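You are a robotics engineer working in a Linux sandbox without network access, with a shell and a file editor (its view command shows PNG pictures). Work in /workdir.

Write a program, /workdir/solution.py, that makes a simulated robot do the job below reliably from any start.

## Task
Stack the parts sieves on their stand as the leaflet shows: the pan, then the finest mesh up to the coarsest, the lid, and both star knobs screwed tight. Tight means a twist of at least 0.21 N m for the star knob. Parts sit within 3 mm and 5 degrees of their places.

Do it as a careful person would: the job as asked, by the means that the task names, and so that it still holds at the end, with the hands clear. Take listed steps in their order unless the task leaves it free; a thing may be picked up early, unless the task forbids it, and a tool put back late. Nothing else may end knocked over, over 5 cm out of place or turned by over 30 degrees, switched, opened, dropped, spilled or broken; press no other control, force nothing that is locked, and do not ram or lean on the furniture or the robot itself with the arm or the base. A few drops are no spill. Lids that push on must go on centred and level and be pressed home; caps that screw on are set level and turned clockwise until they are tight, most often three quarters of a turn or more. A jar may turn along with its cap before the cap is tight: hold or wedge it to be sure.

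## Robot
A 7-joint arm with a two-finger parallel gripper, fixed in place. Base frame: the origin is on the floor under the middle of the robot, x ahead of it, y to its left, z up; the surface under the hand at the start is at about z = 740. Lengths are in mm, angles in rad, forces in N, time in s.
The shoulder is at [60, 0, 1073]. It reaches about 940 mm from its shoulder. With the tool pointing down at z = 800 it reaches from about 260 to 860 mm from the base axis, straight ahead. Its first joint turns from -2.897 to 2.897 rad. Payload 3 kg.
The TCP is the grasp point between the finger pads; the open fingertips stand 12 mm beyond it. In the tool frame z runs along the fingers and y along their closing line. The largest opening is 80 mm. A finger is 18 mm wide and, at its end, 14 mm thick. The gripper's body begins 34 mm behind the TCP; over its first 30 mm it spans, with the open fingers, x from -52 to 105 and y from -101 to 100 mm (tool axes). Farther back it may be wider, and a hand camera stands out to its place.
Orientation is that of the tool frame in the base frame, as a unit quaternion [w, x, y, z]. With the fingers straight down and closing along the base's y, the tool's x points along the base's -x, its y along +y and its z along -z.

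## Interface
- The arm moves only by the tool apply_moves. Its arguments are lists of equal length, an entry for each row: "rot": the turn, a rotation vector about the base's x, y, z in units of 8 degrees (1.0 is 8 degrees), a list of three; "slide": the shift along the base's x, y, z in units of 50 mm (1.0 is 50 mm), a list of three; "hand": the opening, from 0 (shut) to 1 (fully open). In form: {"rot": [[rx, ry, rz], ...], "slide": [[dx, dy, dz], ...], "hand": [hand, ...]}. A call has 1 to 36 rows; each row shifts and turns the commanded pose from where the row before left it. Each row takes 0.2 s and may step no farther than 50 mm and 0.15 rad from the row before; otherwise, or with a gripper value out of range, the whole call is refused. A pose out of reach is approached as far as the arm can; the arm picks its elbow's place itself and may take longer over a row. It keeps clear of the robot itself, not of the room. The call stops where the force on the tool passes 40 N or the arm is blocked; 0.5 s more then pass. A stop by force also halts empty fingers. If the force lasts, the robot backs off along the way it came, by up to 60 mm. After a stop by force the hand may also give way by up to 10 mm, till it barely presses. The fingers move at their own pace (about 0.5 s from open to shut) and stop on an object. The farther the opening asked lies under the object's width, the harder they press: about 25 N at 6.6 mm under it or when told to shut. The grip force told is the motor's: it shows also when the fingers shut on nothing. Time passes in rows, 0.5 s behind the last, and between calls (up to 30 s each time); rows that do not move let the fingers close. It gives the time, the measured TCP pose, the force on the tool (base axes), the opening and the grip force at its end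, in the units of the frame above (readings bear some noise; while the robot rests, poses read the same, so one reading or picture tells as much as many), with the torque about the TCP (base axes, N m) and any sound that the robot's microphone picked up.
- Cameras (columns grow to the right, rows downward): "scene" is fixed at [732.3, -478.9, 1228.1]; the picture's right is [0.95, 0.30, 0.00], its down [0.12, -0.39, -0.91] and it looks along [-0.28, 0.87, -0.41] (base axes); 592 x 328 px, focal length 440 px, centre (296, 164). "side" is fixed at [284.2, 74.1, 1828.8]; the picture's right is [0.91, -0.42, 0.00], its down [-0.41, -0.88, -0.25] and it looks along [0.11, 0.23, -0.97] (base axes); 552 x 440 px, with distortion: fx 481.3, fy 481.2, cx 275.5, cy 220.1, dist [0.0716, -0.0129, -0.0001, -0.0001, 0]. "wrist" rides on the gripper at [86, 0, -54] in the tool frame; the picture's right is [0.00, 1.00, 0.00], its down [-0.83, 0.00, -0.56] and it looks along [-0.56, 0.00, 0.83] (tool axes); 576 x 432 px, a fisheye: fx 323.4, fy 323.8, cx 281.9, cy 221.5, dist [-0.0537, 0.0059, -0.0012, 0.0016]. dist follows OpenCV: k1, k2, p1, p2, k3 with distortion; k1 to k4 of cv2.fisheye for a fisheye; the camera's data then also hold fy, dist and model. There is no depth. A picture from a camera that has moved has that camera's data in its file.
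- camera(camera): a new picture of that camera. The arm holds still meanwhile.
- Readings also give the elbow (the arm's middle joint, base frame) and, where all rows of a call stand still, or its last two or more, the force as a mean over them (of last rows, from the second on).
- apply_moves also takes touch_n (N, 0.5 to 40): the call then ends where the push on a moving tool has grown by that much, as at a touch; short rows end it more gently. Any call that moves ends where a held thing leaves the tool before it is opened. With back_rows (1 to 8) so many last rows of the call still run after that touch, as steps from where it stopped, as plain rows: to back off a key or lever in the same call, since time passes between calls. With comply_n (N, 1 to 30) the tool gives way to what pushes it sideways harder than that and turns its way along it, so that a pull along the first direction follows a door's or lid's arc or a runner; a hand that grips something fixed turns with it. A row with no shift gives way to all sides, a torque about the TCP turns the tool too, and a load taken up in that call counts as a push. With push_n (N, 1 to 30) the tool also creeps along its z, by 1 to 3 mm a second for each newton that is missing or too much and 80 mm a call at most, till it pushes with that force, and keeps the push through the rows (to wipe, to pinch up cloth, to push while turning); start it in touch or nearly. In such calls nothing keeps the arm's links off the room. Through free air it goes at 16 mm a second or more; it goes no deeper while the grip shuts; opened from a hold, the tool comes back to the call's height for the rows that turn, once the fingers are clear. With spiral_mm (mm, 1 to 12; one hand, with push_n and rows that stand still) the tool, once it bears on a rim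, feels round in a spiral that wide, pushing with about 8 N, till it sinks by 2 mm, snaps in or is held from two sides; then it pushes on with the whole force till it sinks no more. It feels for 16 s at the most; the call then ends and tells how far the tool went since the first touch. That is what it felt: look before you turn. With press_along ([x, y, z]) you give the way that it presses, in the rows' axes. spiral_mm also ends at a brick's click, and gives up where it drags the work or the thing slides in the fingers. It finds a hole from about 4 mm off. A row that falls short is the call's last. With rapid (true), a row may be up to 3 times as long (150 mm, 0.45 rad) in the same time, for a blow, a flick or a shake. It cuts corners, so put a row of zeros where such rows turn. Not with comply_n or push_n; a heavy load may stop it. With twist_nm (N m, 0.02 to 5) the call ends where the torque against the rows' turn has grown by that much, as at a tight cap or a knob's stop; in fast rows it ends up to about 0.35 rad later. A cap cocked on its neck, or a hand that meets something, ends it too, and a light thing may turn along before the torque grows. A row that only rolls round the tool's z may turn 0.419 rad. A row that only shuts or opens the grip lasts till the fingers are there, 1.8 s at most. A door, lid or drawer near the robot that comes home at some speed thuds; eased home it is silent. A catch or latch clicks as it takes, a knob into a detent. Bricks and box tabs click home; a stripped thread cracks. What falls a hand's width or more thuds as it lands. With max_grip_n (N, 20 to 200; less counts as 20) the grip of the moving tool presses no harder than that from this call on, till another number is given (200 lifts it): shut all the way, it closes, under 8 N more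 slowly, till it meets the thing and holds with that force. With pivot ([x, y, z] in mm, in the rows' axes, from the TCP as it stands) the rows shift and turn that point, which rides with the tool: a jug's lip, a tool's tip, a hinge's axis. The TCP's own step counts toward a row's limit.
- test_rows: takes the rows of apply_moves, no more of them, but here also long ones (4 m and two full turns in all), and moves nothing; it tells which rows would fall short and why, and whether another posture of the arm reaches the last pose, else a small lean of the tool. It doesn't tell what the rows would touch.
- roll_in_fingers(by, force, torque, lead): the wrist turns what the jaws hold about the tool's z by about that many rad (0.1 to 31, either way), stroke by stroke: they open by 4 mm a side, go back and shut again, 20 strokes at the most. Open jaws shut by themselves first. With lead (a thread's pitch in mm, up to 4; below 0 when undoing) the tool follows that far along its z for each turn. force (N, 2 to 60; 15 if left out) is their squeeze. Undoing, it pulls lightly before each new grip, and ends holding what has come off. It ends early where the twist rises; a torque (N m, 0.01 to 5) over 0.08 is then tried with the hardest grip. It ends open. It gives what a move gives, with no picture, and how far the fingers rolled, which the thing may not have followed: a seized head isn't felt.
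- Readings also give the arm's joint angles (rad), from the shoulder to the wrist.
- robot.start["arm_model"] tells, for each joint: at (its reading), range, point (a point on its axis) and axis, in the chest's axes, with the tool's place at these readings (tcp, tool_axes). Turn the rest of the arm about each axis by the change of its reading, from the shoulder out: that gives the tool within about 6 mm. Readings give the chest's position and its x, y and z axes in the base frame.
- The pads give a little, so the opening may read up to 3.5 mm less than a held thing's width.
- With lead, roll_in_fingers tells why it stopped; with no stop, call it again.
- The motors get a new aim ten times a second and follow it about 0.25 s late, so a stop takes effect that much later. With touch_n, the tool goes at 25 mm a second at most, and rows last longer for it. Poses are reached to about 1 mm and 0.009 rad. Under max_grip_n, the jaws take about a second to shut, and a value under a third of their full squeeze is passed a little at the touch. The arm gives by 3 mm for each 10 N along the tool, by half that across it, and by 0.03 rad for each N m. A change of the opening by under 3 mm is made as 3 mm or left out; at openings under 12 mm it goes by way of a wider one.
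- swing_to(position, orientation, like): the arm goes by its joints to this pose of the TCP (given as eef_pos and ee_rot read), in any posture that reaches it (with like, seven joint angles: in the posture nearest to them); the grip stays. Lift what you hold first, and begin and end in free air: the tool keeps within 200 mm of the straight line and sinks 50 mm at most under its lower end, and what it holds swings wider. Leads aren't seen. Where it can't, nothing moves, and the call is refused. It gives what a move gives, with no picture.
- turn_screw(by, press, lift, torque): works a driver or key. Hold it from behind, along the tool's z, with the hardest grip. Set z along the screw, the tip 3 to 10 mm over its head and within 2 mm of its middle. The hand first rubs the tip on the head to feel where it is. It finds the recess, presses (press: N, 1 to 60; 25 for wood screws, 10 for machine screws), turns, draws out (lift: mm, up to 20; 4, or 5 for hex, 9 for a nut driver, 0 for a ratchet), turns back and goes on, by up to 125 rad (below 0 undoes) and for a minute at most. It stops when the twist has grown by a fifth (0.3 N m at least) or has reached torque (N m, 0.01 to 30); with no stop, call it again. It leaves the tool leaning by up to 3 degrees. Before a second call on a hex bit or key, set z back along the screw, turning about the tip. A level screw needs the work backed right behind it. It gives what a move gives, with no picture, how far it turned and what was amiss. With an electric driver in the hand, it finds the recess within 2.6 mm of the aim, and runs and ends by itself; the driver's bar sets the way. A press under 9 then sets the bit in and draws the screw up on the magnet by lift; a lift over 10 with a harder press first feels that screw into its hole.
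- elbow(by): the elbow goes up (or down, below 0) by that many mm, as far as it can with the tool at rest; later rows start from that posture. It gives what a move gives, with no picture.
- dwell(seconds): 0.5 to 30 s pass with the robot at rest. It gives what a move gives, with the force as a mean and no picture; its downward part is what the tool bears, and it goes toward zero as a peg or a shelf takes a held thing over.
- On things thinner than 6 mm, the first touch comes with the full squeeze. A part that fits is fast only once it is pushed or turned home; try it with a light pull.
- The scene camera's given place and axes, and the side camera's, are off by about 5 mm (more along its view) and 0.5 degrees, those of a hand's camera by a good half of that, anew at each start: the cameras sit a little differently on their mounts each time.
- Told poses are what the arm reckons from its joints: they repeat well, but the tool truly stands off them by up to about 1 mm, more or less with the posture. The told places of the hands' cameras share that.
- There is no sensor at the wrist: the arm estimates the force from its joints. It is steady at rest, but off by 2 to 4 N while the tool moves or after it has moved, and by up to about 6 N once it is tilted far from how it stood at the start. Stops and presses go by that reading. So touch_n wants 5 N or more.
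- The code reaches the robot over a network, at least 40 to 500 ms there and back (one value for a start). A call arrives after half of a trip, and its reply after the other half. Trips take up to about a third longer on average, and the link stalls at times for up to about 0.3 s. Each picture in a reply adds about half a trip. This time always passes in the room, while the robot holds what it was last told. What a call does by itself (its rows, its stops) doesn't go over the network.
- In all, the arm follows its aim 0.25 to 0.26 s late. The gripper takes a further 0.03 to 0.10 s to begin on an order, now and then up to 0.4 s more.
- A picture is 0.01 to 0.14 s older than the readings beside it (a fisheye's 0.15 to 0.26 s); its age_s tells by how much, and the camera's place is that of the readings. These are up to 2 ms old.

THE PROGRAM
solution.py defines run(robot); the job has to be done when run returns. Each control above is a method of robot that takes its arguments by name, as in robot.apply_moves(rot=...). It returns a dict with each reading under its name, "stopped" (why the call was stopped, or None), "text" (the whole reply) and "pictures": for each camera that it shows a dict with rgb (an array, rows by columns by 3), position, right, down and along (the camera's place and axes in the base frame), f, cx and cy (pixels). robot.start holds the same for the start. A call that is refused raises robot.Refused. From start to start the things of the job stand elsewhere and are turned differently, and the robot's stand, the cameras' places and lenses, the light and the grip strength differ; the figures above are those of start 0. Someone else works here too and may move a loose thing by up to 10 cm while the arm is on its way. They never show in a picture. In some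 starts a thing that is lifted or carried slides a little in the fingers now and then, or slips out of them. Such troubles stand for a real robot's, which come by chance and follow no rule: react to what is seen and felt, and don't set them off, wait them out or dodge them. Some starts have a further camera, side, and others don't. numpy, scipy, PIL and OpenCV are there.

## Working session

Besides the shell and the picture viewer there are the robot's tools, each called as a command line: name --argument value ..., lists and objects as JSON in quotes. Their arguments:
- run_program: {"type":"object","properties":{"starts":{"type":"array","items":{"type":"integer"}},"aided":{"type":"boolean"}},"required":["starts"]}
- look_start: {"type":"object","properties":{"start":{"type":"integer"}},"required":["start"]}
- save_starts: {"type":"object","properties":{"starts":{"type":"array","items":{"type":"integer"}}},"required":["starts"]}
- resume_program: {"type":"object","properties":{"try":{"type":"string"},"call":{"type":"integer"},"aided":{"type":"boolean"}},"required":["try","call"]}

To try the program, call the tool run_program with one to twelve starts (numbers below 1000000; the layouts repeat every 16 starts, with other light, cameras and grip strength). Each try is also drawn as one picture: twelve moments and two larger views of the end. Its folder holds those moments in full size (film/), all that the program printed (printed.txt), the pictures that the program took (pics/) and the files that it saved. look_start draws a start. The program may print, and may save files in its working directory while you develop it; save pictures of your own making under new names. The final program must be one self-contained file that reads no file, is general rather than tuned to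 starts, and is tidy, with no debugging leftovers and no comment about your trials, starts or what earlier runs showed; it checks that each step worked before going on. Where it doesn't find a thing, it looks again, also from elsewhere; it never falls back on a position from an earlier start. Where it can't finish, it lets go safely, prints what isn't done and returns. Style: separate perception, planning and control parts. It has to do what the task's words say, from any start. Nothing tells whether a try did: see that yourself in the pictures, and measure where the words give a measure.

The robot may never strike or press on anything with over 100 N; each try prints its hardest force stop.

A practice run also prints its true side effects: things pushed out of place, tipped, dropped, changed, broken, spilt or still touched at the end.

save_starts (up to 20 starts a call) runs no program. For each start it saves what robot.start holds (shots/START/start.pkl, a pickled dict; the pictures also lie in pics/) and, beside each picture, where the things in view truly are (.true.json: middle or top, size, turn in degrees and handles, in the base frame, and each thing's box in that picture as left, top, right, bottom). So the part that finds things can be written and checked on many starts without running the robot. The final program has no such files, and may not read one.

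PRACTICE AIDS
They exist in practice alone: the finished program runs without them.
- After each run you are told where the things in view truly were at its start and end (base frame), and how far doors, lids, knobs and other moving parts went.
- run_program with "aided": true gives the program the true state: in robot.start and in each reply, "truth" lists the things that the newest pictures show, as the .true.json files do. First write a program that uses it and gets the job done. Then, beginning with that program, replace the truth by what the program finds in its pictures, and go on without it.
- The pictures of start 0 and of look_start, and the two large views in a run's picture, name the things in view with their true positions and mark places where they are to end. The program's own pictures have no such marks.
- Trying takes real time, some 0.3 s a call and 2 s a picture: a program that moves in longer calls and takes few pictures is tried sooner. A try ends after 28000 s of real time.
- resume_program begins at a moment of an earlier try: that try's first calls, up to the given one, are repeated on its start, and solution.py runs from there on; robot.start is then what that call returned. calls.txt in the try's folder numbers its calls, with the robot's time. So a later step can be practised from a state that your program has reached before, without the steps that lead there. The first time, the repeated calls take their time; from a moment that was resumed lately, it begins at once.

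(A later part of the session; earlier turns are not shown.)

```bash
cd /workdir; cat src/a_geometry.py src/b_perception.py
```

```text
"""Stack the pan and the sieves on their stand, put the lid on and screw both star knobs tight.

Perception fits models of the parts to the wrist camera's pictures, planning chooses grasps and routes
that keep the hand clear, and control moves the arm. The job at the end checks every step before the next.
Lengths are in mm and angles in rad; poses are 4 x 4 matrices in the base frame.
"""
import itertools
from collections import namedtuple

import cv2
import numpy as np
from numpy import radians
from numpy.linalg import inv, norm
from scipy import ndimage
from scipy.spatial.transform import Rotation

# ======================================================================================================
# Geometry: poses, and the shapes of the parts and the hand
# ======================================================================================================

TABLE = 740.0
SHOULDER = np.array([60.0, 0.0, 1073.0])
UP = np.array([0.0, 0.0, 1.0])


def frame(position=(0, 0, 0), rotvec=(0, 0, 0)):
    pose = np.eye(4)
    pose[:3, :3] = Rotation.from_rotvec(rotvec).as_matrix()
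    pose[:3, 3] = position
    return pose


def upright(position, yaw=0.0):
    return frame(position, yaw * UP)


def place(pose, points):
    return np.asarray(points, float) @ pose[:3, :3].T + pose[:3, 3]


def nudged(pose, shift=(0, 0, 0), rotvec=(0, 0, 0), about=None):
    """The pose turned about a point (its own origin by default) and shifted, both in base axes."""
    about = pose[:3, 3] if about is None else np.asarray(about, float)
    return frame(about + shift, rotvec) @ frame(-about) @ pose


def turn_between(first, second):
    """The rotation vector, in base axes, that takes one pose's axes to the other's."""
    return Rotation.from_matrix(second[:3, :3] @ first[:3, :3].T).as_rotvec()


def swing(start, end):
    """The smallest rotation vector that takes one direction to another."""
    axis = np.cross(start, end)
    return axis / (norm(axis) + 1e-12) * np.arctan2(norm(axis), np.dot(start, end))


def tilt(pose):
    return np.arccos(np.clip(pose[2, 2], -1, 1))


def heading(vector):
    return np.arctan2(vector[1], vector[0])


def level(angle):
    return np.array([np.cos(angle), np.sin(angle), 0.0])


def wrap(angle, period=2 * np.pi):
    return (angle + period / 2) % period - period / 2


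def steps(low, high, spacing, least=2):
    return np.linspace(low, high, max(least, int(np.ceil((high - low) / spacing)) + 1))


class Solid:
    """A cylinder (size: its radius) or a box (size: two half sides) along z, with bores given as (x, radius)."""

    def __init__(self, colour, size, low, high, at=(0, 0), bores=()):
        self.colour, self.low, self.high = colour, low, high
        self.round = np.isscalar(size)
        self.half = np.ones(2) * size
        self.at = np.array(at, float)
        self.bores = [(self.at + (x, 0), radius) for x, radius in bores]

    def hit(self, origin, rays):
        """How far each unit ray runs before it meets the solid; infinite where it misses."""
        def slab(axis, low, high):
            ends = (np.array([[low], [high]]) - origin[axis]) / (rays[:, axis] + 1e-12)
            return ends.min(0), ends.max(0)

        def tube(centre, radius):
            start, flat = origin[:2] - centre, (rays[:, :2] ** 2).sum(1) + 1e-12
            middle = -rays[:, :2] @ start / flat
            square = middle ** 2 - (start @ start - radius ** 2) / flat
            half = np.where(square > 0, np.sqrt(np.abs(square)), -np.inf)
            return middle - half, middle + half

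        spans = [slab(2, self.low, self.high)]
        if self.round:
            spans.append(tube(self.at, self.half[0]))
        else:
            spans += [slab(i, self.at[i] - self.half[i], self.at[i] + self.half[i]) for i in (0, 1)]
        enter, leave = np.max([s[0] for s in spans], 0), np.min([s[1] for s in spans], 0)
        for bore in self.bores:
            first, last = tube(*bore)
            enter = np.where((first < enter) & (enter < last), last, enter)
        return np.where((enter > 0) & (enter < leave), enter, np.inf)

    def distance(self, points):
        """How far the points are from the solid; below zero inside it."""
        x, y, z = np.moveaxis(points - (*self.at, 0), -1, 0)
        if self.round:
            across = np.hypot(x, y) - self.half[0]
        else:
            across = np.maximum(np.abs(x) - self.half[0], np.abs(y) - self.half[1])
        for centre, radius in self.bores:
            across = np.maximum(across, radius - norm(points[..., :2] - centre, axis=-1))
        return np.maximum(across, np.maximum(self.low - z, z - self.high))

    def corners(self):
        return self.at + self.half * np.array([(1, 1), (-1, 1), (-1, -1), (1, -1)])

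    def section(self, spacing):
        """Points round the cross-section, with their tangents, as rows of x, y, dx, dy."""
        rows = []
        for centre, radius in self.bores + [(self.at, self.half[0])] * self.round:
            angle = steps(0, 2 * np.pi, spacing / radius, least=9)[1:]
            cos, sin = np.cos(angle), np.sin(angle)
            rows.append(np.c_[centre + radius * np.c_[cos, sin], -sin, cos])
        if not self.round:
            for start, end in zip(self.corners(), np.roll(self.corners(), 1, 0)):
                along = (end - start) / norm(end - start)
                marks = steps(0, norm(end - start), spacing, least=3)[1:-1, None]
                rows.append(np.c_[start + marks * along, np.ones_like(marks) * along])
        return np.vstack(rows)

    def edges(self, eye, spacing):
        """Points on the edges that the solid may show to an eye, and the edges' directions there."""
        ring = self.section(spacing)
        if self.round:
            to_eye = eye[:2] - self.at
            graze = np.arccos(self.half[0] / max(norm(to_eye), self.half[0]))
            posts = [self.at + self.half[0] * level(heading(to_eye) + side)[:2] for side in (graze, -graze)]
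        else:
            posts = self.corners()
        rows = [np.c_[ring[:, :2], np.full(len(ring), z), ring[:, 2:], np.zeros(len(ring))]
                for z in (self.low, self.high)]
        rows += [(*post, z, *UP) for post in posts for z in steps(self.low, self.high, spacing, least=3)[1:-1]]
        return np.hsplit(np.vstack(rows), 2)

    def surface(self, spacing):
        """Points spread over the solid's surface."""
        ring = self.section(spacing)[:, :2]
        ring = ring if self.round else np.vstack([ring, self.corners()])
        points = [np.c_[ring, np.full(len(ring), z)] for z in steps(self.low, self.high, spacing)]
        marks = [steps(middle - half, middle + half, spacing)[1:-1] for middle, half in zip(self.at, self.half)]
        faces = np.array(list(itertools.product(*marks, (self.low, self.high)))).reshape(-1, 3)
        return np.vstack(points + [faces[self.distance(faces) <= 1e-6]])


Body = namedtuple('Body', 'shape pose')


def is_round(shape):
    return all(solid.round and not solid.at.any() for solid in shape)


def extent(shape):
    """The radius of a ball round the origin that holds the shape."""
    return max((np.hypot(norm(s.at) + norm(s.half), max(s.high, -s.low)) for s in shape), default=0)


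# Each part's origin is the middle of its foot, and z is up when it sits as it should.
RING_RADIUS, RING_HEIGHT, SPIGOT = 56.0, 39.0, 7.0
ROD_OFFSET, ROD_HEIGHT = 77.0, 169.5
PAN_SEAT = 13.7
THREAD_PITCH = 1.25
THREAD_START, THREAD_END = 1.2, 8.3  # how far below the rod's tip a knob's foot is, set on it and almost on the lid


def ring_shape(colour):
    return (Solid(colour, RING_RADIUS, 7.5, 38.2, bores=[(0, 51.8)]),
            Solid(colour, 51.0, 0, SPIGOT),
            Solid('mesh', 52.0, SPIGOT, SPIGOT + 4))


LID = (Solid('blue', 51.0, 0, SPIGOT),
       Solid('blue', RING_RADIUS, 7.5, 10.0),
       Solid('blue', (92.0, 11.8), 10.0, 18.3, bores=[(ROD_OFFSET, 4.5), (-ROD_OFFSET, 4.5)]),
       Solid('blue', 10.8, 18.3, 39.0),
       Solid('blue', 12.3, 39.0, 42.0))
KNOB = (Solid('yellow', 7.7, 0, 17.9, bores=[(0, 4.6)]),
        Solid('dark', 12.6, 6.2, 17.8, bores=[(0, 7.7)]),
        *(Solid('dark', 4.0, 6.2, 17.8, at=10.8 * level(lobe)[:2]) for lobe in np.arange(6) * np.pi / 3))
STAND = (Solid('dark', (99.1, 69.2), 0, 11.5),
         Solid('dark', 57.6, 11.5, 20.0, bores=[(0, 52.9)]),
         *(Solid('mirror', 3.7, 11.5, ROD_HEIGHT - 13, at=(x, 0)) for x in (ROD_OFFSET, -ROD_OFFSET)),
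         *(Solid('pale', 3.7, ROD_HEIGHT - 13, ROD_HEIGHT - 1, at=(x, 0)) for x in (ROD_OFFSET, -ROD_OFFSET)))
HEAP = (Solid(None, 100.0, 0, ROD_HEIGHT + 45),)  # the room that a part fallen on the stand may take up
LEAFLET = (Solid('print', (210.0, 1.5), 0, 298.0),)
LEAFLET_LEAN = frame(rotvec=(radians(-28), 0, 0))

# A thing's shape; the colour, radius and height of the patch that gives it away;
# the turns to try on it; and its width where the fingers take it.
Kind = namedtuple('Kind', 'shape colour radius height yaws width')
HALF_TURN = radians([0, 30, 60, 90, 120, 150])
RINGS = {'pan': 'pale', 'fine sieve': 'yellow', 'medium sieve': 'green', 'coarse sieve': 'red'}
KNOBS = ('first knob', 'second knob')
PARTS = (*RINGS, 'lid', *KNOBS)
KINDS = {'stand': Kind(STAND, 'dark', 90, 12, HALF_TURN, None),
         'lid': Kind(LID, 'blue', 60, 15, HALF_TURN, 22.0),
         **{name: Kind(ring_shape(colour), colour, RING_RADIUS, 25, [0], 4.0) for name, colour in RINGS.items()},
         **{name: Kind(KNOB, 'yellow', 8, 14, radians([0, 20, 40]), 28.0) for name in KNOBS}}

Area = namedtuple('Area', 'pose half')  # a level rectangle: its middle and its two half sides


def covers(area, point):
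    return (np.abs(place(inv(area.pose), point)[:2]) < area.half).all()


def walls_round(table):
    """Walls that may stand close to both ends of the table and behind it."""
    sides = [(side * (table.half + 1025)) for side in np.array([(1, 0), (-1, 0), (0, 1)])]
    return Body([Solid(None, 1000 * np.ones(2), 0, 1500, at=side) for side in sides], table.pose)


def hand_shape(gap):
    """The hand in the tool frame, with its fingers that far apart."""
    fingers = [solid for side in (1, -1) for solid in (
        Solid(None, (9.5, 7.0), -12, 12, at=(0, side * (gap / 2 + 7))),
        Solid(None, (11.0, 9.0), -22, -8, at=(0, side * (gap / 2 + 14))),
        Solid(None, (12.0, 11.0), -34, -18, at=(0, side * (gap / 2 + 19))))]
    return (*fingers,
            Solid(None, (33.0, 101.0), -100, -34),
            Solid(None, (78.5, 22.0), -100, -34, at=(26.5, 0)),
            Solid(None, 58.0, -290, -100))


# ======================================================================================================
# Perception: colours, edges, model fits and the search for parts
# ======================================================================================================

TABLE_RGB = np.array([1.42, 1.0, 0.73])
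SHADES = {'red': [(0.69, 0.14), (0.58, 0.20)],  # shares of red and blue, in white light
          'green': [(0.25, 0.26)],
          'yellow': [(0.54, 0.07), (0.49, 0.13)],
          'blue': [(0.19, 0.51), (0.25, 0.43)],
          'orange': [(0.63, 0.10)],
          'table': [(0.45, 0.23)],
          'pale': [(0.345, 0.325)]}
LAYER = {name: 3 + index for index, name in enumerate([*SHADES, 'dark', 'print', 'mesh', 'mirror', 'background'])}
VIVID = [LAYER[colour] for colour in ('red', 'green', 'yellow', 'blue')]
HIDDEN = -1

# How far a fit may move a thing: along the base's x, y, z, then about its own x, y, z.
RESTING = np.array([50, 50, 0, 0, 0, 0.5])
FREE = np.array([30, 30, 30, 0.4, 0.4, 0.4])
STEADY = np.array([2, 2, 1, 0.05, 0.05, 0.05])
IN_HAND = np.array([8, 8, 8, 0.15, 0.15, 0.15])
MOUNT = np.array([4, 4, 4, 0.008, 0.008, 0.008])

# How far from the model each round of a fit looks for edges.
WIDE, NEAR, FINE = (24, 12, 6, 3, 1), (8, 4, 2, 1), (2, 1, 1)

# The support that a fit needs to be worth a closer look, and to be acted on.
LIKELY, SURE = 0.4, 0.55

Edges = namedtuple('Edges', 'view points normals targets found coloured')
Fit = namedtuple('Fit', 'pose support count')
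Spot = namedtuple('Spot', 'score place')


def colour_layers(rgb):
    """The picture balanced on the table's colour, followed by how much each pixel belongs to each colour."""
    rgb = rgb.astype(np.float32) + 3
    red, blue = np.log(rgb[..., 0] / rgb[..., 1]), np.log(rgb[..., 2] / rgb[..., 1])
    brown = (np.abs(red - 0.35) < 0.2) & (np.abs(blue + 0.32) < 0.22)
    rgb *= TABLE_RGB / np.median(rgb[brown], 0) if brown.mean() > 0.02 else 1 / np.median(rgb)
    smooth = cv2.GaussianBlur(rgb, (0, 0), 0.8)
    shares = smooth / smooth.sum(2, keepdims=True)
    likeness = np.dstack([sum(np.exp(-((shares - (r, 1 - r - b, b)) ** 2).sum(2) / 0.005) for r, b in shades)
                          for shades in SHADES.values()])
    members = likeness / (likeness.sum(2, keepdims=True) + 1e-3)
    grey, paleness = members[..., -1], np.clip(0.4 + np.log(smooth[..., 1]), 0, 1)
    greys = grey * paleness, grey * (1 - paleness), grey * paleness
    return np.dstack([rgb, members[..., :-1], *greys, np.zeros_like(rgb)]).astype(np.float32)


class View:
    """A picture of the wrist camera, with the camera's pose and the hand that hides part of it."""

    def __init__(self, picture, hand, mount):
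        self.layers = colour_layers(picture['rgb'])
        self.size = np.array(picture['rgb'].shape[1::-1])
        self.focal = np.array([picture['f'], picture['fy']])
        self.centre = np.array([picture['cx'], picture['cy']])
        self.bend = np.array([*picture['dist'][::-1], 1.0])
        self.pose = hand.pose @ mount
        self.hand = hand
        self.image_circle = cv2.erode(np.uint8(picture['rgb'].max(2) > 0) | self.middle(), np.ones((9, 9)))

    def middle(self):
        return cv2.circle(np.zeros(self.size[::-1], np.uint8), np.int32(self.centre), int(self.size[0] / 2), 1, -1)

    @property
    def eye(self):
        return self.pose[:3, 3]

    def project(self, points):
        local = (points - self.eye) @ self.pose[:3, :3]
        across = np.hypot(local[..., 0], local[..., 1]) + 1e-9
        angle = np.minimum(np.arctan2(across, local[..., 2]), 1.5)
        scale = angle * np.polyval(self.bend, angle ** 2) / across
        return self.centre + self.focal * local[..., :2] * scale[..., None]

    def rays(self, pixels):
        flat = (pixels - self.centre) / self.focal
        bent = angle = norm(flat, axis=-1, keepdims=True) + 1e-9
        for _ in range(6):
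            angle = bent / np.polyval(self.bend, angle ** 2)
        return np.concatenate([flat / bent * np.sin(angle), np.cos(angle)], -1) @ self.pose[:3, :3].T

    def shows(self, pixels):
        column, row = np.moveaxis(np.clip(pixels, 0, self.size - 1).astype(int), -1, 0)
        return ((pixels > 4) & (pixels < self.size - 5)).all(-1) & (self.image_circle[row, column] > 0)

    def sample(self, pixels):
        pixels = np.clip(pixels, 0, self.size - 1.001)
        column, row = np.moveaxis(pixels.astype(int), -1, 0)
< truncated lines 334-361 >
... length[nearer], LAYER.get(solid.colour, HIDDEN)
    return depth, layer


def visible_edges(view, group, others):
    """Points on the edges that a group of bodies shows: with their directions and the colours on either side."""
    points, tangents = [], []
    for shape, pose in group:
        eye = place(inv(pose), view.eye)
        for solid in (solid for solid in shape if solid.colour != 'mesh'):
            spacing = 6 * norm(eye - (*solid.at, solid.high)) / view.focal[0]
            local, directions = solid.edges(eye, spacing)
            points.append(place(pose, local))
            tangents.append(directions @ pose[:3, :3].T)
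    points, tangents = np.vstack(points), np.vstack(tangents)
    distance = norm(points - view.eye, axis=1)
    rays = (points - view.eye) / distance[:, None]
    sideways = np.cross(tangents, rays)
    keep = view.shows(view.project(points)) & (norm(sideways, axis=1) > 0.25)
    points, tangents, distance, rays, sideways = (a[keep] for a in (points, tangents, distance, rays, sideways))
    offset = 1.2 / view.focal[0]
    sideways *= offset / norm(sideways, axis=1, keepdims=True)
    depth, layer = cast([*group, *others, view.hand], view.eye, np.vstack([rays - sideways, rays, rays + sideways]))
    depth, (before, _, after) = np.minimum(depth, 1e4).reshape(3, -1), layer.reshape(3, -1)
    creased = np.abs(depth[0] + depth[2] - 2 * distance) > offset * distance
    keep = (depth[1] > distance - 1) & (before != HIDDEN) & (after != HIDDEN) & (creased | (before != after))
    return points[keep], tangents[keep], sideways[keep], before[keep], after[keep]


def match_edges(view, group, others, reach):
    """Looks across each edge of the model, at most `reach` mm to either side, for that edge in the picture."""
    points, tangents, sideways, before, after = visible_edges(view, group, others)
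    pixels = view.project(points)
    normals = (view.project(points + 0.1 * tangents) - pixels)[:, ::-1] * (1, -1)
    normals *= (np.sign(((view.project(points + sideways) - pixels) * normals).sum(1)) / norm(normals, axis=1))[:, None]
    limit = np.clip(reach * view.focal[0] / norm(points - view.eye, axis=1), 2, 60)[:, None]
    offsets = np.arange(-limit.max(initial=0) - 4, limit.max(initial=0) + 4, 0.5)
    profile = view.sample(pixels[:, None] + normals[:, None] * offsets[:, None])
    row = np.arange(len(points))

    rgb = profile[..., :3]
    contrast = norm(ndimage.gaussian_filter1d(rgb ** 2, 1.6, axis=1, order=1), axis=2) / rgb.mean((1, 2))[:, None]
    change = 7.5 * ndimage.gaussian_filter1d(profile[row, :, after] - profile[row, :, before], 3.0, axis=1, order=1)
    coloured = (before != after) & (before != LAYER['mirror']) & (after != LAYER['mirror'])
    gate = np.where(coloured[:, None], np.clip(change, 0, 0.6) / 0.6, float(reach <= 3))
    score = gate * np.sqrt(contrast) * (np.abs(offsets) <= limit) * (1 - 0.3 * (offsets / limit) ** 2)
    best = np.clip(score.argmax(1), 3, len(offsets) - 4)
    found = (gate[row, best] > 0.3) & (contrast[row, best] > 0.03)

    best += contrast[row[:, None], best[:, None] + np.arange(-2, 3)].argmax(1) - 2
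    left, peak, right = (contrast[row, best + shift] for shift in (-1, 0, 1))
    found &= coloured | (peak >= np.maximum(left, right))
    shift = offsets[best] + 0.25 * np.clip((right - left) / np.maximum(2 * peak - left - right, 1e-6), -1, 1)
    for layer, side in ((before, -1), (after, 1)):
        beside = np.clip(best[:, None] + side * np.arange(2, 8), 0, len(offsets) - 1)
        found &= ~np.isin(layer, VIVID) | (profile[row[:, None], beside, layer[:, None]].max(1) > 0.3)
    return Edges(view, points, normals, pixels + normals * shift[:, None], found, coloured)


def misfit(edges, points):
    """By how many pixels these points miss the edges found for them."""
    return ((edges.view.project(points) - edges.targets) * edges.normals).sum(1)


def agreement(edges, points):
    """For each colour edge, whether it was found where these points put it."""
    allowed = np.maximum(1.5, edges.view.focal[0] / norm(points - edges.view.eye, axis=1))
    return (edges.found & (np.abs(misfit(edges, points)) < allowed))[edges.coloured]


def fit(group, views, freedom, others=(), reaches=NEAR, mount_freedom=np.zeros(6)):
    """Moves a group of bodies as one until its edges lie on those in the views; may adjust the cameras too.

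    Gives the first body's pose, the share of the colour edges that are where they should be, and their number.
    """
    freedom = np.r_[freedom, mount_freedom]
    freedom[5] *= not all(is_round(body.shape) for body in group)
    pose, moved = group[0].pose, np.zeros(12)
    relative = [Body(shape, inv(pose) @ own) for shape, own in group]
    for reach in reaches:
        placed, start = [Body(shape, pose @ own) for shape, own in relative], pose
        matches = [match_edges(view, placed, others, reach) for view in views]
        total = sum(edges.found.sum() for edges in matches)
        for softness in (0.5, 0.3, 0.2):
            stiffness, pull = np.eye(12), -moved
            for edges in matches:
                view, points = edges.view, place(pose @ inv(start), edges.points)
                errors = misfit(edges, points)
                slope = np.stack([misfit(edges, points + 0.01 * axis) - errors for axis in np.eye(3)], 1) / 0.01
                camera = [-part @ view.pose[:3, :3] for part in (slope, np.cross(points - view.eye, slope))]
                rows = np.hstack([slope, np.cross(points - pose[:3, 3], slope) @ pose[:3, :3], *camera]) * freedom
                scale = np.maximum(softness * reach * norm(slope, axis=1), 0.6)
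                weights = edges.found / (1 + (errors / scale) ** 2) * 4 / np.sqrt(1 + total / 10)
                stiffness, pull = stiffness + (rows.T * weights) @ rows, pull - (rows.T * weights) @ errors
            step = np.linalg.solve(stiffness, pull)
            moved = moved + step
            shift, turn, camera_shift, camera_turn = np.split(step * freedom, 4)
            pose = frame(shift) @ pose @ frame(rotvec=turn)
            for view in views:
                view.pose = view.pose @ frame(camera_shift, camera_turn)
    agreed = np.concatenate([agreement(edges, place(pose @ inv(start), edges.points)) for edges in matches])
    return Fit(pose, agreed.sum() / (len(agreed) + 15), len(agreed))


def colour_map(views, colour, area, cell, known=()):
    """A grid of places over an area, and how much of a colour the views show there that nothing known explains."""
    marks = np.meshgrid(*(np.arange(-half, half, cell) for half in area.half), [0])
    grid = place(area.pose, np.stack(marks, -1)[:, :, 0])
    amounts, clear = np.stack([view.colour_at(grid.reshape(-1, 3), colour, known) for view in views], 1)
    return grid, ((amounts * clear).sum(0) / (clear.sum(0) + 0.2)).reshape(grid.shape[:2])


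def search_top(views):
    """The table's top: a rectangle round the largest patch of its colour, with its y axis away from the robot."""
    grid, share = colour_map(views, 'table', Area(upright(TABLE * UP), (1400, 1400)), 8)
    patches = ndimage.label(ndimage.binary_opening(share > 0.5, iterations=2))[0]
    largest = patches == np.bincount(patches[patches > 0], minlength=1).argmax()
    middle, sides, angle = cv2.minAreaRect(np.float32(grid[largest][:, :2]))
    options = [Area(upright((*middle, TABLE), radians(angle + 90 * turns)), np.roll(sides, turns) / 2) for turns in range(4)]
    return max(options, key=lambda area: area.pose[:2, 1] @ (middle - SHOULDER[:2]))


def likely_spots(kind, views, known, area, rises):
    """Places that far above an area where the views show a patch like the thing's. The likeliest come first."""
    off_centre = norm(np.mgrid[-7:8, -7:8], axis=0) / 4
    inside, around = off_centre < 1.1, np.abs(off_centre - 1.5) < 0.25
    spots = []
    for rise in rises:
        grid, share = colour_map(views, kind.colour, Area(nudged(area.pose, rise * UP), area.half), kind.radius / 4, known)
        score = ndimage.gaussian_filter(cv2.filter2D(share, -1, inside / inside.sum() - around / around.sum()), 0.8)
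        peaks = (score == ndimage.maximum_filter(score, 7)) & (score > 0.04)
        spots += map(Spot, score[peaks], grid[peaks])
    return sorted((spot for spot in spots if norm(spot.place - SHOULDER) < 1020), key=lambda spot: -spot.score)


def best_of(fits):
    return max(fits, key=lambda found: found.support, default=Fit(None, 0, 0))


def track(group, views, freedom, others):
    """Fits a group that should be about where it was."""
    return best_of(fit(group, views, freedom, others, reaches) for reaches in (NEAR, WIDE))


def reaches_for(kind):
    return WIDE if extent(kind.shape) > 2 * WIDE[0] else NEAR


def search_table(kind, views, known, table):
    """Looks for a thing that stands upright on the table."""
    return best_of(fit([Body(kind.shape, upright(spot.place - kind.height * UP, yaw))], views, RESTING, known, reaches_for(kind))
                   for spot in likely_spots(kind, views, known, table, [kind.height])[:4] for yaw in kind.yaws)


def search_tumbled(kind, near, views, known):
    """Looks for a thing that lies any way up near a place: at that height, or where the views agree best.

    The parts look much the same from above and below; in doubt they count as lying the right way up.
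    """
    def ranked(poses, reaches):
        fits = [fit([Body(kind.shape, pose)], views, FREE, known, reaches) for pose in poses]
        fits = [found for found in fits
                if norm(place(found.pose, kind.height * UP) - near) < 80 + size and found.pose[2, 3] > TABLE - 8]
        return sorted(fits, key=lambda found: -found.support - 0.02 * found.pose[2, 2])

    size, area = extent(kind.shape), Area(frame(near), (80, 80))
    middles = [spot.place for rises in ([0], steps(max(-40, TABLE + 5 - near[2]), 40, size / 4))
               for spot in likely_spots(kind, views, known, area, rises)[:1]]
    tilts = [(0, 0, 0), (np.pi, 0, 0)]
    tilts += [angle * level(side) for angle in radians([30, 60, 90, 135]) for side in radians(np.arange(0, 360, 45))]
    poses = [frame(middle, rotvec) @ upright(-kind.height * UP, yaw)
             for middle in middles for rotvec in tilts for yaw in kind.yaws[::2]]
    for keep, reaches in ((10, reaches_for(kind)[:-1]), (3, NEAR)):
        poses = [found.pose for found in ranked(poses, reaches)[:keep]]
    flip = frame(2 * kind.height * UP, (np.pi, 0, 0))
    return best_of(ranked(poses + [pose @ flip for pose in poses], NEAR)[:1])


def search_leaflet(stand, views, known):
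    """Looks for the leaflet, which leans away from the robot somewhere behind the stand."""
    feet = [stand @ frame((aside, behind, 0)) for aside in (-120, -40, 40, 120) for behind in (150, 230)]
    found = best_of(fit([Body((), foot), Body(LEAFLET, foot @ LEAFLET_LEAN)], views, RESTING * 2, known, (60, 40, *WIDE))
                    for foot in feet)
    return found._replace(pose=found.pose @ LEAFLET_LEAN)


class World:
    """What is known of the things on the table. The stand's y axis points away from the robot."""

    def __init__(self):
        self.table = None
        self.poses = {}
        self.stacked = []
        self.first_places = []

    def body(self, name):
        return Body(LEAFLET if name == 'leaflet' else KINDS[name].shape, self.poses[name])

    def bodies(self, *without):
        return [self.body(name) for name in self.poses if name not in without]

    def obstacles(self, *without):
        return self.bodies(*without) + ([walls_round(self.table)] if self.table else [])

    def loose(self):
        return [name for name in PARTS if name not in self.stacked]

    def forget(self, name):
        self.poses.pop(name, None)
        self.stacked = [other for other in self.stacked if other != name]

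    def move_stand(self, pose):
        """Notes the stand's pose. What is stacked on it goes along."""
        if pose[:3, 1] @ (pose[:3, 3] - SHOULDER) < 0:
            pose = pose @ frame(rotvec=np.pi * UP)
        for name in self.stacked:
            self.poses[name] = pose @ inv(self.poses['stand']) @ self.poses[name]
        self.poses['stand'] = pose

    def see_stand(self, views):
        """Updates the stand from the views. Tells whether they agree with where it is then thought to be."""
        stack, others = [self.body(name) for name in ('stand', *self.stacked)], self.bodies('stand', *self.stacked)
        found = fit(stack, views, STEADY * (RESTING > 0), others)
        if found.count < 30:
            return True
        if found.support < 0.65:
            shifts = [(0, 0, 0)] + [distance * level(side) for distance in (45, 90) for side in radians(np.arange(0, 360, 45))]
            moved = best_of(fit([Body(shape, nudged(pose, shift)) for shape, pose in stack], views, RESTING, others, (40, *WIDE))
                            for shift in shifts)
            found = moved if moved.support > max(SURE, found.support + 0.1) else found
        note('stand', found)
        if found.support > LIKELY:
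            self.move_stand(found.pose)
        return found.support > LIKELY

    def see_part(self, name, views, needed=SURE, freedom=STEADY):
        """Updates a part from views that show it at its last place or on the table, and tells whether they do."""
        known, found = self.bodies(name), Fit(None, 0, 0)
        if name in self.poses:
            standing = np.allclose(self.poses[name][2], (*UP, TABLE))
            found = track([self.body(name)], views, RESTING if standing else freedom, known)
        if found.support < needed:
            found = search_table(KINDS[name], views, known, self.table)
        note('see', name, found)
        if found.support > needed:
            self.poses[name] = found.pose
        return found.support > needed

    def see_tumbled(self, name, spot, views):
        """Looks for a lost part near a place, and tells whether the views show it."""
        kind, known = KINDS[name], self.bodies(name)
        standing = search_table(kind, views, known, Area(upright((*spot[:2], TABLE)), (80, 80)))
        tumbled = search_tumbled(kind, spot, views, known)
        note('tumbled', name, spot, len(views), standing, tumbled)
        found = standing if standing.support > tumbled.support - 0.07 else tumbled
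        if found.support > SURE and covers(self.table, found.pose[:3, 3]):
            self.poses[name] = found.pose
        return name in self.poses

    def spots_for(self, name, views):
        """Where a lost part may lie: on the table, on another part or on the stand. The likeliest places come first."""
        kind, known = KINDS[name], self.bodies(name)
        low = likely_spots(kind, views, known, self.table, kind.height + np.array([0, 35]))
        raised = likely_spots(kind, views, known, Area(self.poses['stand'], (130, 110)), kind.height + steps(30, 175, 30))
        return sorted(low + raised, key=lambda spot: -spot.score)
```

```bash
cd /workdir; sed -n 88,125p src/b_perception.py; cat src/c_planning.py src/d_control.py
```

```text
        column, row = np.moveaxis(np.clip(pixels, 0, self.size - 1).astype(int), -1, 0)
        return ((pixels > 4) & (pixels < self.size - 5)).all(-1) & (self.image_circle[row, column] > 0)

    def sample(self, pixels):
        pixels = np.clip(pixels, 0, self.size - 1.001)
        column, row = np.moveaxis(pixels.astype(int), -1, 0)
        right, down = np.moveaxis(np.float32(pixels % 1), -1, 0)[..., None]
        upper = self.layers[row, column] * (1 - right) + self.layers[row, column + 1] * right
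        lower = self.layers[row + 1, column] * (1 - right) + self.layers[row + 1, column + 1] * right
        return upper * (1 - down) + lower * down

    def colour_at(self, points, colour, known):
        """How much of a colour shows at each point, and whether neither the hand nor a known thing accounts for it."""
        stride = 4
        grid = np.stack(np.meshgrid(*(np.arange(stride / 2, size, stride) for size in self.size)), -1)
        depth, layer = cast([self.hand, *known], self.eye, self.rays(grid.reshape(-1, 2)))
        depth = ndimage.minimum_filter(np.where(np.isin(layer, (LAYER[colour], LAYER['print'])), 0, depth).reshape(grid.shape[:2]), 3)
        pixels = self.project(points)
        column, row = np.clip(pixels.round(), 0, self.size - 1).astype(int).T
        clear = self.shows(pixels) & (depth[row // stride, column // stride] > norm(points - self.eye, axis=1))
        return self.layers[row, column, LAYER[colour]], clear


def cast(bodies, eye, rays):
    """The distance and the colour layer of what each ray meets first."""
    depth, layer = np.full(len(rays), np.inf), np.full(len(rays), LAYER['background'])
    for shape, pose in bodies:
        origin, local = place(inv(pose), eye), rays @ pose[:3, :3]
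        if not (norm(np.cross(local, origin), axis=1) < extent(shape)).any():
            continue
        for solid in shape:
            length = solid.hit(origin, local)
            nearer = length < depth
            depth[nearer], layer[nearer] = length[nearer], LAYER.get(solid.colour, HIDDEN)
    return depth, layer


def visible_edges(view, group, others):


# ======================================================================================================
# Planning: reach, clearance, grasps and routes
# ======================================================================================================

FACING_DOWN = np.diag([-1.0, 1.0, -1.0, 1.0])
MIDDLE_ROLL, ROLL_SPAN = radians(45), radians(152)
STROKE = radians(300)
CAMERA_SLANT = radians(34)
MOST_LEAN = radians(62)


def bearing(point):
    return heading(point - SHOULDER)


def tool_at(position, yaw, pitch=0.0):
    """The tool pointing down with its camera looking towards `yaw`; a pitch swings the fingers that way."""
    return upright(position, yaw) @ frame(rotvec=(0, -pitch, 0)) @ FACING_DOWN


def drawn_back(tool, distance=70):
    return tool @ frame(-distance * UP)


def viewpoint(mount, target, distance, yaw, slant=CAMERA_SLANT):
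    """The tool pose from which the camera has the target in the middle of its picture."""
    tool = tool_at((0, 0, 0), yaw, slant - CAMERA_SLANT)
    return nudged(tool, target - place(tool @ mount, distance * UP))


def split(tool):
    """A tool pose as the arm sees it: radius, bearing, height, roll of the wrist and two angles of lean."""
    angle = bearing(tool[:3, 3])
    ahead = inv(upright(SHOULDER * (1, 1, 0), angle)) @ tool
    lean = swing(-UP, ahead[:3, 2])
    roll = heading(-(frame(rotvec=-lean) @ ahead)[:3, 0])
    return np.array([ahead[0, 3], angle, ahead[2, 3], MIDDLE_ROLL + wrap(roll - MIDDLE_ROLL), *lean[:2]])


def join(radius, angle, height, roll, *lean):
    return upright(SHOULDER * (1, 1, 0), angle) @ frame((radius, 0, height), (*lean, 0)) @ tool_at((0, 0, 0), roll)


def path(waypoints, pace):
    """The poses that follow the first waypoint on the way through the others, at most `pace` mm apart."""
    poses = []
    for start, end in zip(map(split, waypoints), map(split, waypoints[1:])):
        radius, angle, height, roll, *lean = end - start
        length = norm((radius, angle * max(start[0], end[0]), height))
        count = int(np.ceil(max(length / pace, (abs(angle + roll) + norm(lean)) / 0.13) - 1e-6))
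        poses += [join(*values) for values in np.linspace(start, end, count + 1)[1:]]
    return poses


def wrist_of(tool):
    """The middle of the wrist, which lies behind the tool and off its axis towards the shoulder."""
    behind, axis = place(tool, -207 * UP), tool[:3, 2]
    inward = np.cross(axis, np.cross(SHOULDER - behind, axis))
    return behind + 88 * inward / norm(inward)


def within_reach(tool):
    return 300 < norm(wrist_of(tool) - SHOULDER) < 711 and abs(split(tool)[3] - MIDDLE_ROLL) < ROLL_SPAN


def cloud(shape, pose=np.eye(4), spacing=12):
    return place(pose, np.vstack([solid.surface(spacing) for solid in shape]))


def gap_between(points, bodies):
    """How near the points come to the bodies, as far as it matters."""
    least = 100.0
    for shape, pose in bodies:
        local = place(inv(pose), points)
        local = local[norm(local, axis=1) < extent(shape) + least]
        if len(local):
            least = min(least, *(solid.distance(local).min() for solid in shape))
    return least


class Room:
    """Tells how much room the hand, with its fingers that far apart and what it holds, has among obstacles."""

    def __init__(self, obstacles, opening, load=None):
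        self.obstacles = obstacles
        self.hand = cloud(hand_shape(opening))
        self.load = cloud(*load) if load else np.zeros((0, 3))

    def round_hand(self, tool):
        points, wrist = place(tool, self.hand), wrist_of(tool)
        forearm = wrist + np.outer([0, 60, 120], UP / 2 - level(bearing(wrist)))
        return min(gap_between(points, self.obstacles), gap_between(forearm, self.obstacles) - 55,
                   4 * (points[:, 2].min() - TABLE), wrist[2] - TABLE - 60)

    def round_all(self, tool):
        return min(self.round_hand(tool), gap_between(place(tool, self.load), self.obstacles))


def lookouts(world, mount, target, turns, nearest):
    """Tool poses from which the camera has a free view of a target, the closest first."""
    for distance, turn, slant in itertools.product(nearest * np.array([1, 1.4, 1.9]), turns, radians([30, 10, 50])):
        tool = viewpoint(mount, target, distance, bearing(target) + turn, slant)
        camera = tool @ mount
        if within_reach(tool) and cast(world.bodies(), camera[:3, 3], camera[None, :3, 2])[0][0] > distance - 25:
            yield tool


def ring_grasps():
    """Tool poses in a ring's frame that take it by its wall, each with its cost."""
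    for side, pitch in itertools.product(radians(np.arange(0, 360, 15)), (0, 15, -15, 30, -30, 45, -45)):
        yield abs(pitch), tool_at(54 * level(side) + 30 * UP, side - np.pi / 2, radians(pitch))


def lid_grasps():
    """Tool poses in the lid's frame that take it by its handle, best with the camera facing the bar."""
    for yaw, pitch in itertools.product(radians(np.arange(0, 360, 15)), np.arange(-50, 51, 10)):
        yield abs(pitch) + 8 * abs(np.cos(yaw)), tool_at((0, 0, 34 + min(abs(pitch), 40) / 10), yaw, radians(pitch))


def knob_grasps():
    """Tool poses in a knob's frame that take it across its flats or, at a pinch, across two lobes."""
    for yaw, pitch in itertools.product(np.arange(0, 360, 30), np.arange(-180, 180, 10)):
        yield abs(pitch) + yaw % 60, tool_at((0, 0, 12 + 3 * np.cos(radians(pitch))), radians(yaw), radians(pitch))


def opening_for(name):
    return KINDS[name].width + (16 if name in KNOBS else 26)


def strain(tool):
    """How far a tool pose takes the arm towards the ends of its range."""
    _, _, _, roll, _, lean = split(tool)
    return 3 * abs(roll - MIDDLE_ROLL) + max(0, norm(wrist_of(tool) - SHOULDER) - 670) / 4 + 30 * max(0, -lean - 0.5)


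def grasps(world, name):
    """Tool poses that can take a part as it lies, the best first."""
    part, room = world.body(name), Room(world.obstacles(name), opening_for(name))
    options = []
    for cost, grasp in knob_grasps() if name in KNOBS else lid_grasps() if name == 'lid' else ring_grasps():
        tool = part.pose @ grasp
        if -tool[2, 2] > np.cos(MOST_LEAN) and within_reach(tool):
            rises = (0, 4, 8) if name in KNOBS else (0,)
            options += [(cost + strain(tool) + 2 * rise, nudged(tool, rise * UP)) for rise in rises]
    cramped = [(cost + extra, least, tool) for cost, tool in options for extra, least in ((0, 10), (9, 4))]
    for _, least, tool in sorted(cramped, key=lambda option: option[0]):
        way_in = (tool @ frame(-back * UP) for back in (0, 25, 50, 75))
        if all(room.round_hand(pose) > least for pose in way_in) and gap_between(place(tool, room.hand), [part]) > 0:
            yield tool


def lift_for(world, name):
    """How far to lift a part that has just been taken, for it to pass over the other loose ones."""
    tops = [cloud(*world.body(other))[:, 2].max() for other in world.loose() if other in world.poses and other != name]
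    return max(20, max(tops, default=0) + 13 - cloud(*world.body(name))[:, 2].min())


def resting_poses(world, tool, grip, room):
    """Tool poses that put the held part on a vacant place on the table, as nearly upright as the hand allows."""
    def resting(angle, spot, yaw):
        pose = upright(spot, yaw) @ inv(grip)
        upwards = swing(pose[:3, 2], -UP)
        pose = nudged(pose, rotvec=upwards * min(1, angle / (norm(upwards) + 1e-9)), about=spot)
        return nudged(pose, (TABLE - place(pose, room.load)[:, 2].min()) * UP)

    spots = sorted(world.first_places, key=lambda spot: abs(norm((spot - SHOULDER)[:2]) - 560) + norm(spot - tool[:3, 3]) / 3)
    for angle, spot in itertools.product(radians(np.arange(0, 150, 10)), spots):
        poses = [resting(angle, spot, yaw) for yaw in radians(np.arange(0, 360, 30))]
        poses = [pose for pose in poses if -pose[2, 2] > np.cos(MOST_LEAN) and within_reach(pose) and strain(pose) < 8]
        for pose in sorted(poses, key=lambda pose: norm(split(pose)[3:] - split(tool)[3:]))[:4]:
            if room.round_hand(pose) > 4 and gap_between(place(pose, room.load), room.obstacles) > 25:
                yield pose


def seat_of(world, name):
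    """The pose in which a part belongs.

    A ring's lies between the stand's axis and the ring below it; a knob's is the tip of the nearest free rod.
    """
    stand, layer = world.poses['stand'], PARTS.index(name)
    if name in KNOBS:
        tips = [stand @ frame((x, 0, ROD_HEIGHT - THREAD_START)) for x in (ROD_OFFSET, -ROD_OFFSET)]
        taken = [world.poses[knob] for knob in KNOBS if knob in world.stacked and knob != name]
        free = [tip for tip in tips if all(norm((tip - knob)[:2, 3]) > ROD_OFFSET for knob in taken)]
        return min(free, key=lambda tip: norm((tip - world.poses[name])[:2, 3]))
    seat = stand @ frame((PAN_SEAT + layer * (RING_HEIGHT - SPIGOT)) * UP)
    if name in RINGS and layer:
        seat[:2, 3] = (seat[:2, 3] + world.poses[PARTS[layer - 1]][:2, 3]) / 2
    return seat


def in_place(world, name):
    pose, seat = world.poses[name], seat_of(world, name)
    offset = (pose - seat)[:3, 3]
    note('offset', name, offset, np.degrees(tilt(pose)))
    if name in KNOBS:
        return norm(offset[:2]) < 4 and -THREAD_END - 4 < offset[2] < 3 and tilt(pose) < 0.25
    askew = name == 'lid' and abs(wrap(heading(pose[:3, 0]) - heading(seat[:3, 0]), np.pi)) > radians(3)
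    return norm(offset[:2]) < 2.8 and abs(offset[2]) < 3 and tilt(pose) < radians(2.5) and not askew


def seating_poses(world, name, grip):
    """Tool poses that put the held part on its seat, in the turns that the part allows, the best first."""
    seat = seat_of(world, name)
    turns = radians((0, 180) if name == 'lid' else np.arange(0, 360, 10))
    tools = [tool for tool in (seat @ frame(rotvec=turn * UP) @ inv(grip) for turn in turns) if within_reach(tool)]
    if name in RINGS:
        return sorted(tools, key=lambda tool: place(inv(seat), tool[:3, 3])[1] + 4 * strain(tool))
    if name in KNOBS:
        return sorted((tool for tool in tools if -tool[2, 2] > np.cos(0.4)), key=lambda tool: abs(split(tool)[3] - np.pi / 2))
    return sorted(tools, key=strain)


def lined_up(world, name, tool, grip):
    """The tool pose that puts the held part on its seat with the least turn."""
    seat = seat_of(world, name)
    turn = heading((tool @ grip)[:3, 0]) - heading(seat[:3, 0])
    if name == 'lid':
        turn -= wrap(turn, np.pi)
    return seat @ frame(rotvec=turn * UP) @ inv(grip)


def screwing_pose(knob):
    """The tool across the flats of a knob on its rod, with the wrist wound back for a long stroke."""
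    wound = bearing(knob[:3, 3]) + MIDDLE_ROLL + STROKE / 2
    return tool_at(knob[:3, 3] + 15 * UP, wound - (wound - heading(knob[:3, 0])) % (np.pi / 3))


def stroke_left(tool):
    """How far the wrist can still turn clockwise."""
    return split(tool)[3] - MIDDLE_ROLL + STROKE / 2


def thread_left(knob):
    """How far a knob on its rod has to be turned to be almost on the lid."""
    return 2 * np.pi * max(0, knob[2, 3] - (TABLE + ROD_HEIGHT - THREAD_END)) / THREAD_PITCH


def routes(start, goal, room, stops=()):
    """Clear ways from one tool pose to another, the shortest and lowest first, with up to two of the stops.

    They leave a tight place upwards or back along the fingers, and come closer to things than usual only at their ends.
    """
    def at_height(tool, height):
        return nudged(tool, (height - tool[2, 3]) * UP)

    def effort(route):
        points = np.array([tool[:3, 3] for tool in route])
        return norm(np.diff(points, axis=0), axis=1) @ (1 + (points[1:, 2] - TABLE) / 100)

    def clear(first, second):
        key = first.tobytes() + second.tobytes()
        if key not in checked:
            least = min([12, *(gap - 1 for end, gap in ends if np.allclose(end, first) or np.allclose(end, second))])
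            checked[key] = all(within_reach(tool) and room.round_all(tool) > least for tool in path([first, second], 25))
        return checked[key]

    def options(first):
        found, low = [] if stops else [[first, goal]], first[2, 3]
        chains = [chain for count in (0, 1, 2) for chain in itertools.permutations(stops, count)]
        for chain, high in itertools.product(chains, max(low, goal[2, 3]) + np.array([0, 40, 80, 130, 200])):
            found.append([first, *(at_height(tool, high) for tool in (first, *chain, goal)), goal])
            if chain:
                found.append([first, at_height(chain[0], low), *(at_height(tool, high) for tool in (*chain, goal)), goal])
        return sorted(found, key=effort)

    start = next((tool for tool in (nudged(start, rise * UP) for rise in range(0, 260, 15)) if room.round_all(tool) > 6), start)
    back = drawn_back(start)
    ends, checked = [(end, room.round_all(end)) for end in (start, back, goal)], {}
    backed_out = [[start, *route] for route in options(back)] if room.round_all(back) > 6 else []
    return (route for route in options(start) + backed_out if all(map(clear, route, route[1:])))


def stops_round_stand(world, goal, grip):
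    """Copies of a tool pose that have what is held beside the stand or before it, clear of the rods."""
    middle = (goal @ grip)[:3, 3]
    spots = place(world.poses['stand'], [(x, y, 0) for x in (-210, 210) for y in (-80, 40)] + [(0, -80, 0)])
    return [nudged(goal, (spot - middle) * (1, 1, 0)) for spot in spots]


# ======================================================================================================
# Control: the arm, its fingers and its camera
# ======================================================================================================

WIDEST, FULL_GRIP = 80.0, 200.0
MOST_ROWS = 36
TRAVEL, SLOW, CREEP, FEEL = 45.0, 15.0, 4.0, 2.0  # mm a row
SPIN, TURN = 0.41, 0.14  # rad a row


class Setback(Exception):
    """A step did not work; it may on another attempt."""


class Arm:
    def __init__(self, robot):
        self.robot, self.reading = robot, robot.start
        self.aim, self.opening = self.pose, WIDEST
        self.idle_twists = [0.0]
        picture = robot.start['pictures']['wrist']
        axes = Rotation.from_matrix(np.transpose([picture['right'], picture['down'], picture['along']]))
        self.mount = inv(self.pose) @ frame(picture['position'], axes.as_rotvec())

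    @property
    def pose(self):
        return frame(self.reading['eef_pos'], Rotation.from_quat(np.roll(self.reading['ee_rot'], -1)).as_rotvec())

    @property
    def gap(self):
        return self.reading['finger_gap']

    @property
    def twist(self):
        """The torque against a clockwise turn, less what the arm has lately read with its fingers open."""
        return self.reading['moment'][2] - np.median(self.idle_twists[-15:])

    def rows(self, poses):
        pairs = list(zip([self.aim, *poses], poses))
        return dict(slide=[((end - start)[:3, 3] / 50).tolist() for start, end in pairs],
                    rot=[(turn_between(start, end) / radians(8)).tolist() for start, end in pairs],
                    hand=[self.opening / WIDEST] * len(poses))

    def take_reading(self, reply):
        """Keeps a reply's readings, and starts the next move from where the tool is if it has left its aim."""
        self.reading = reply
        if self.opening:
            self.idle_twists.append(reply['moment'][2])
        astray = norm((self.pose - self.aim)[:3, 3]) > 1.5 or norm(turn_between(self.pose, self.aim)) > 0.016
        if astray or reply['stopped']:
            self.aim = self.pose

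    def follow(self, poses, **feel):
        """Runs through the poses. Tells whether the touch or twist asked for in `feel` ended the move."""
        for first in range(0, len(poses), MOST_ROWS):
            part = poses[first:first + MOST_ROWS]
            try:
                reply = self.robot.apply_moves(**self.rows(part), **feel)
            except self.robot.Refused as refusal:
                raise Setback(f'a move was refused: {refusal}') from refusal
            self.aim = part[-1]
            self.take_reading(reply)
            if 'out of reach' in reply['text']:
                raise Setback('a pose was out of reach')
            if reply['stopped']:
                if feel and 'asked' in reply['stopped'] or 'touch_n' in feel and 'limit' in reply['stopped']:
                    return True
                raise Setback(reply['stopped'])
        return False

    def move(self, *waypoints, pace=TRAVEL, **feel):
        return self.follow([*path([self.aim, *waypoints], pace), waypoints[-1]], **feel)

    def can_move(self, *waypoints):
        poses = path([self.aim, *waypoints], TRAVEL)
        poses = poses[::-1][::len(poses) // MOST_ROWS + 1][::-1]
        return not poses or 'would fall short' not in self.robot.test_rows(**self.rows(poses))

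    def shift(self, offset, **options):
        return self.move(nudged(self.aim, offset), **options)

    def adjust(self, goal):
        """A short move that brings the tool's measured pose to the goal."""
        self.move(goal @ inv(self.pose) @ self.aim, pace=SLOW)

    def set_fingers(self, opening, force=FULL_GRIP):
        self.opening = opening
        self.follow([self.aim], max_grip_n=force)

    def turn(self, angle, pace, about=None, **feel):
        """Turns the tool clockwise about the vertical through its own point or another, `pace` rad a row."""
        angles = np.linspace(0, angle, int(abs(angle) / pace) + 2)[1:]
        return self.follow([nudged(self.aim, rotvec=-turned * UP, about=about) for turned in angles], **feel)

    def look(self):
        picture = self.robot.camera(camera='wrist')['pictures']['wrist']
        return View(picture, Body(hand_shape(self.gap), self.pose), self.mount)
```

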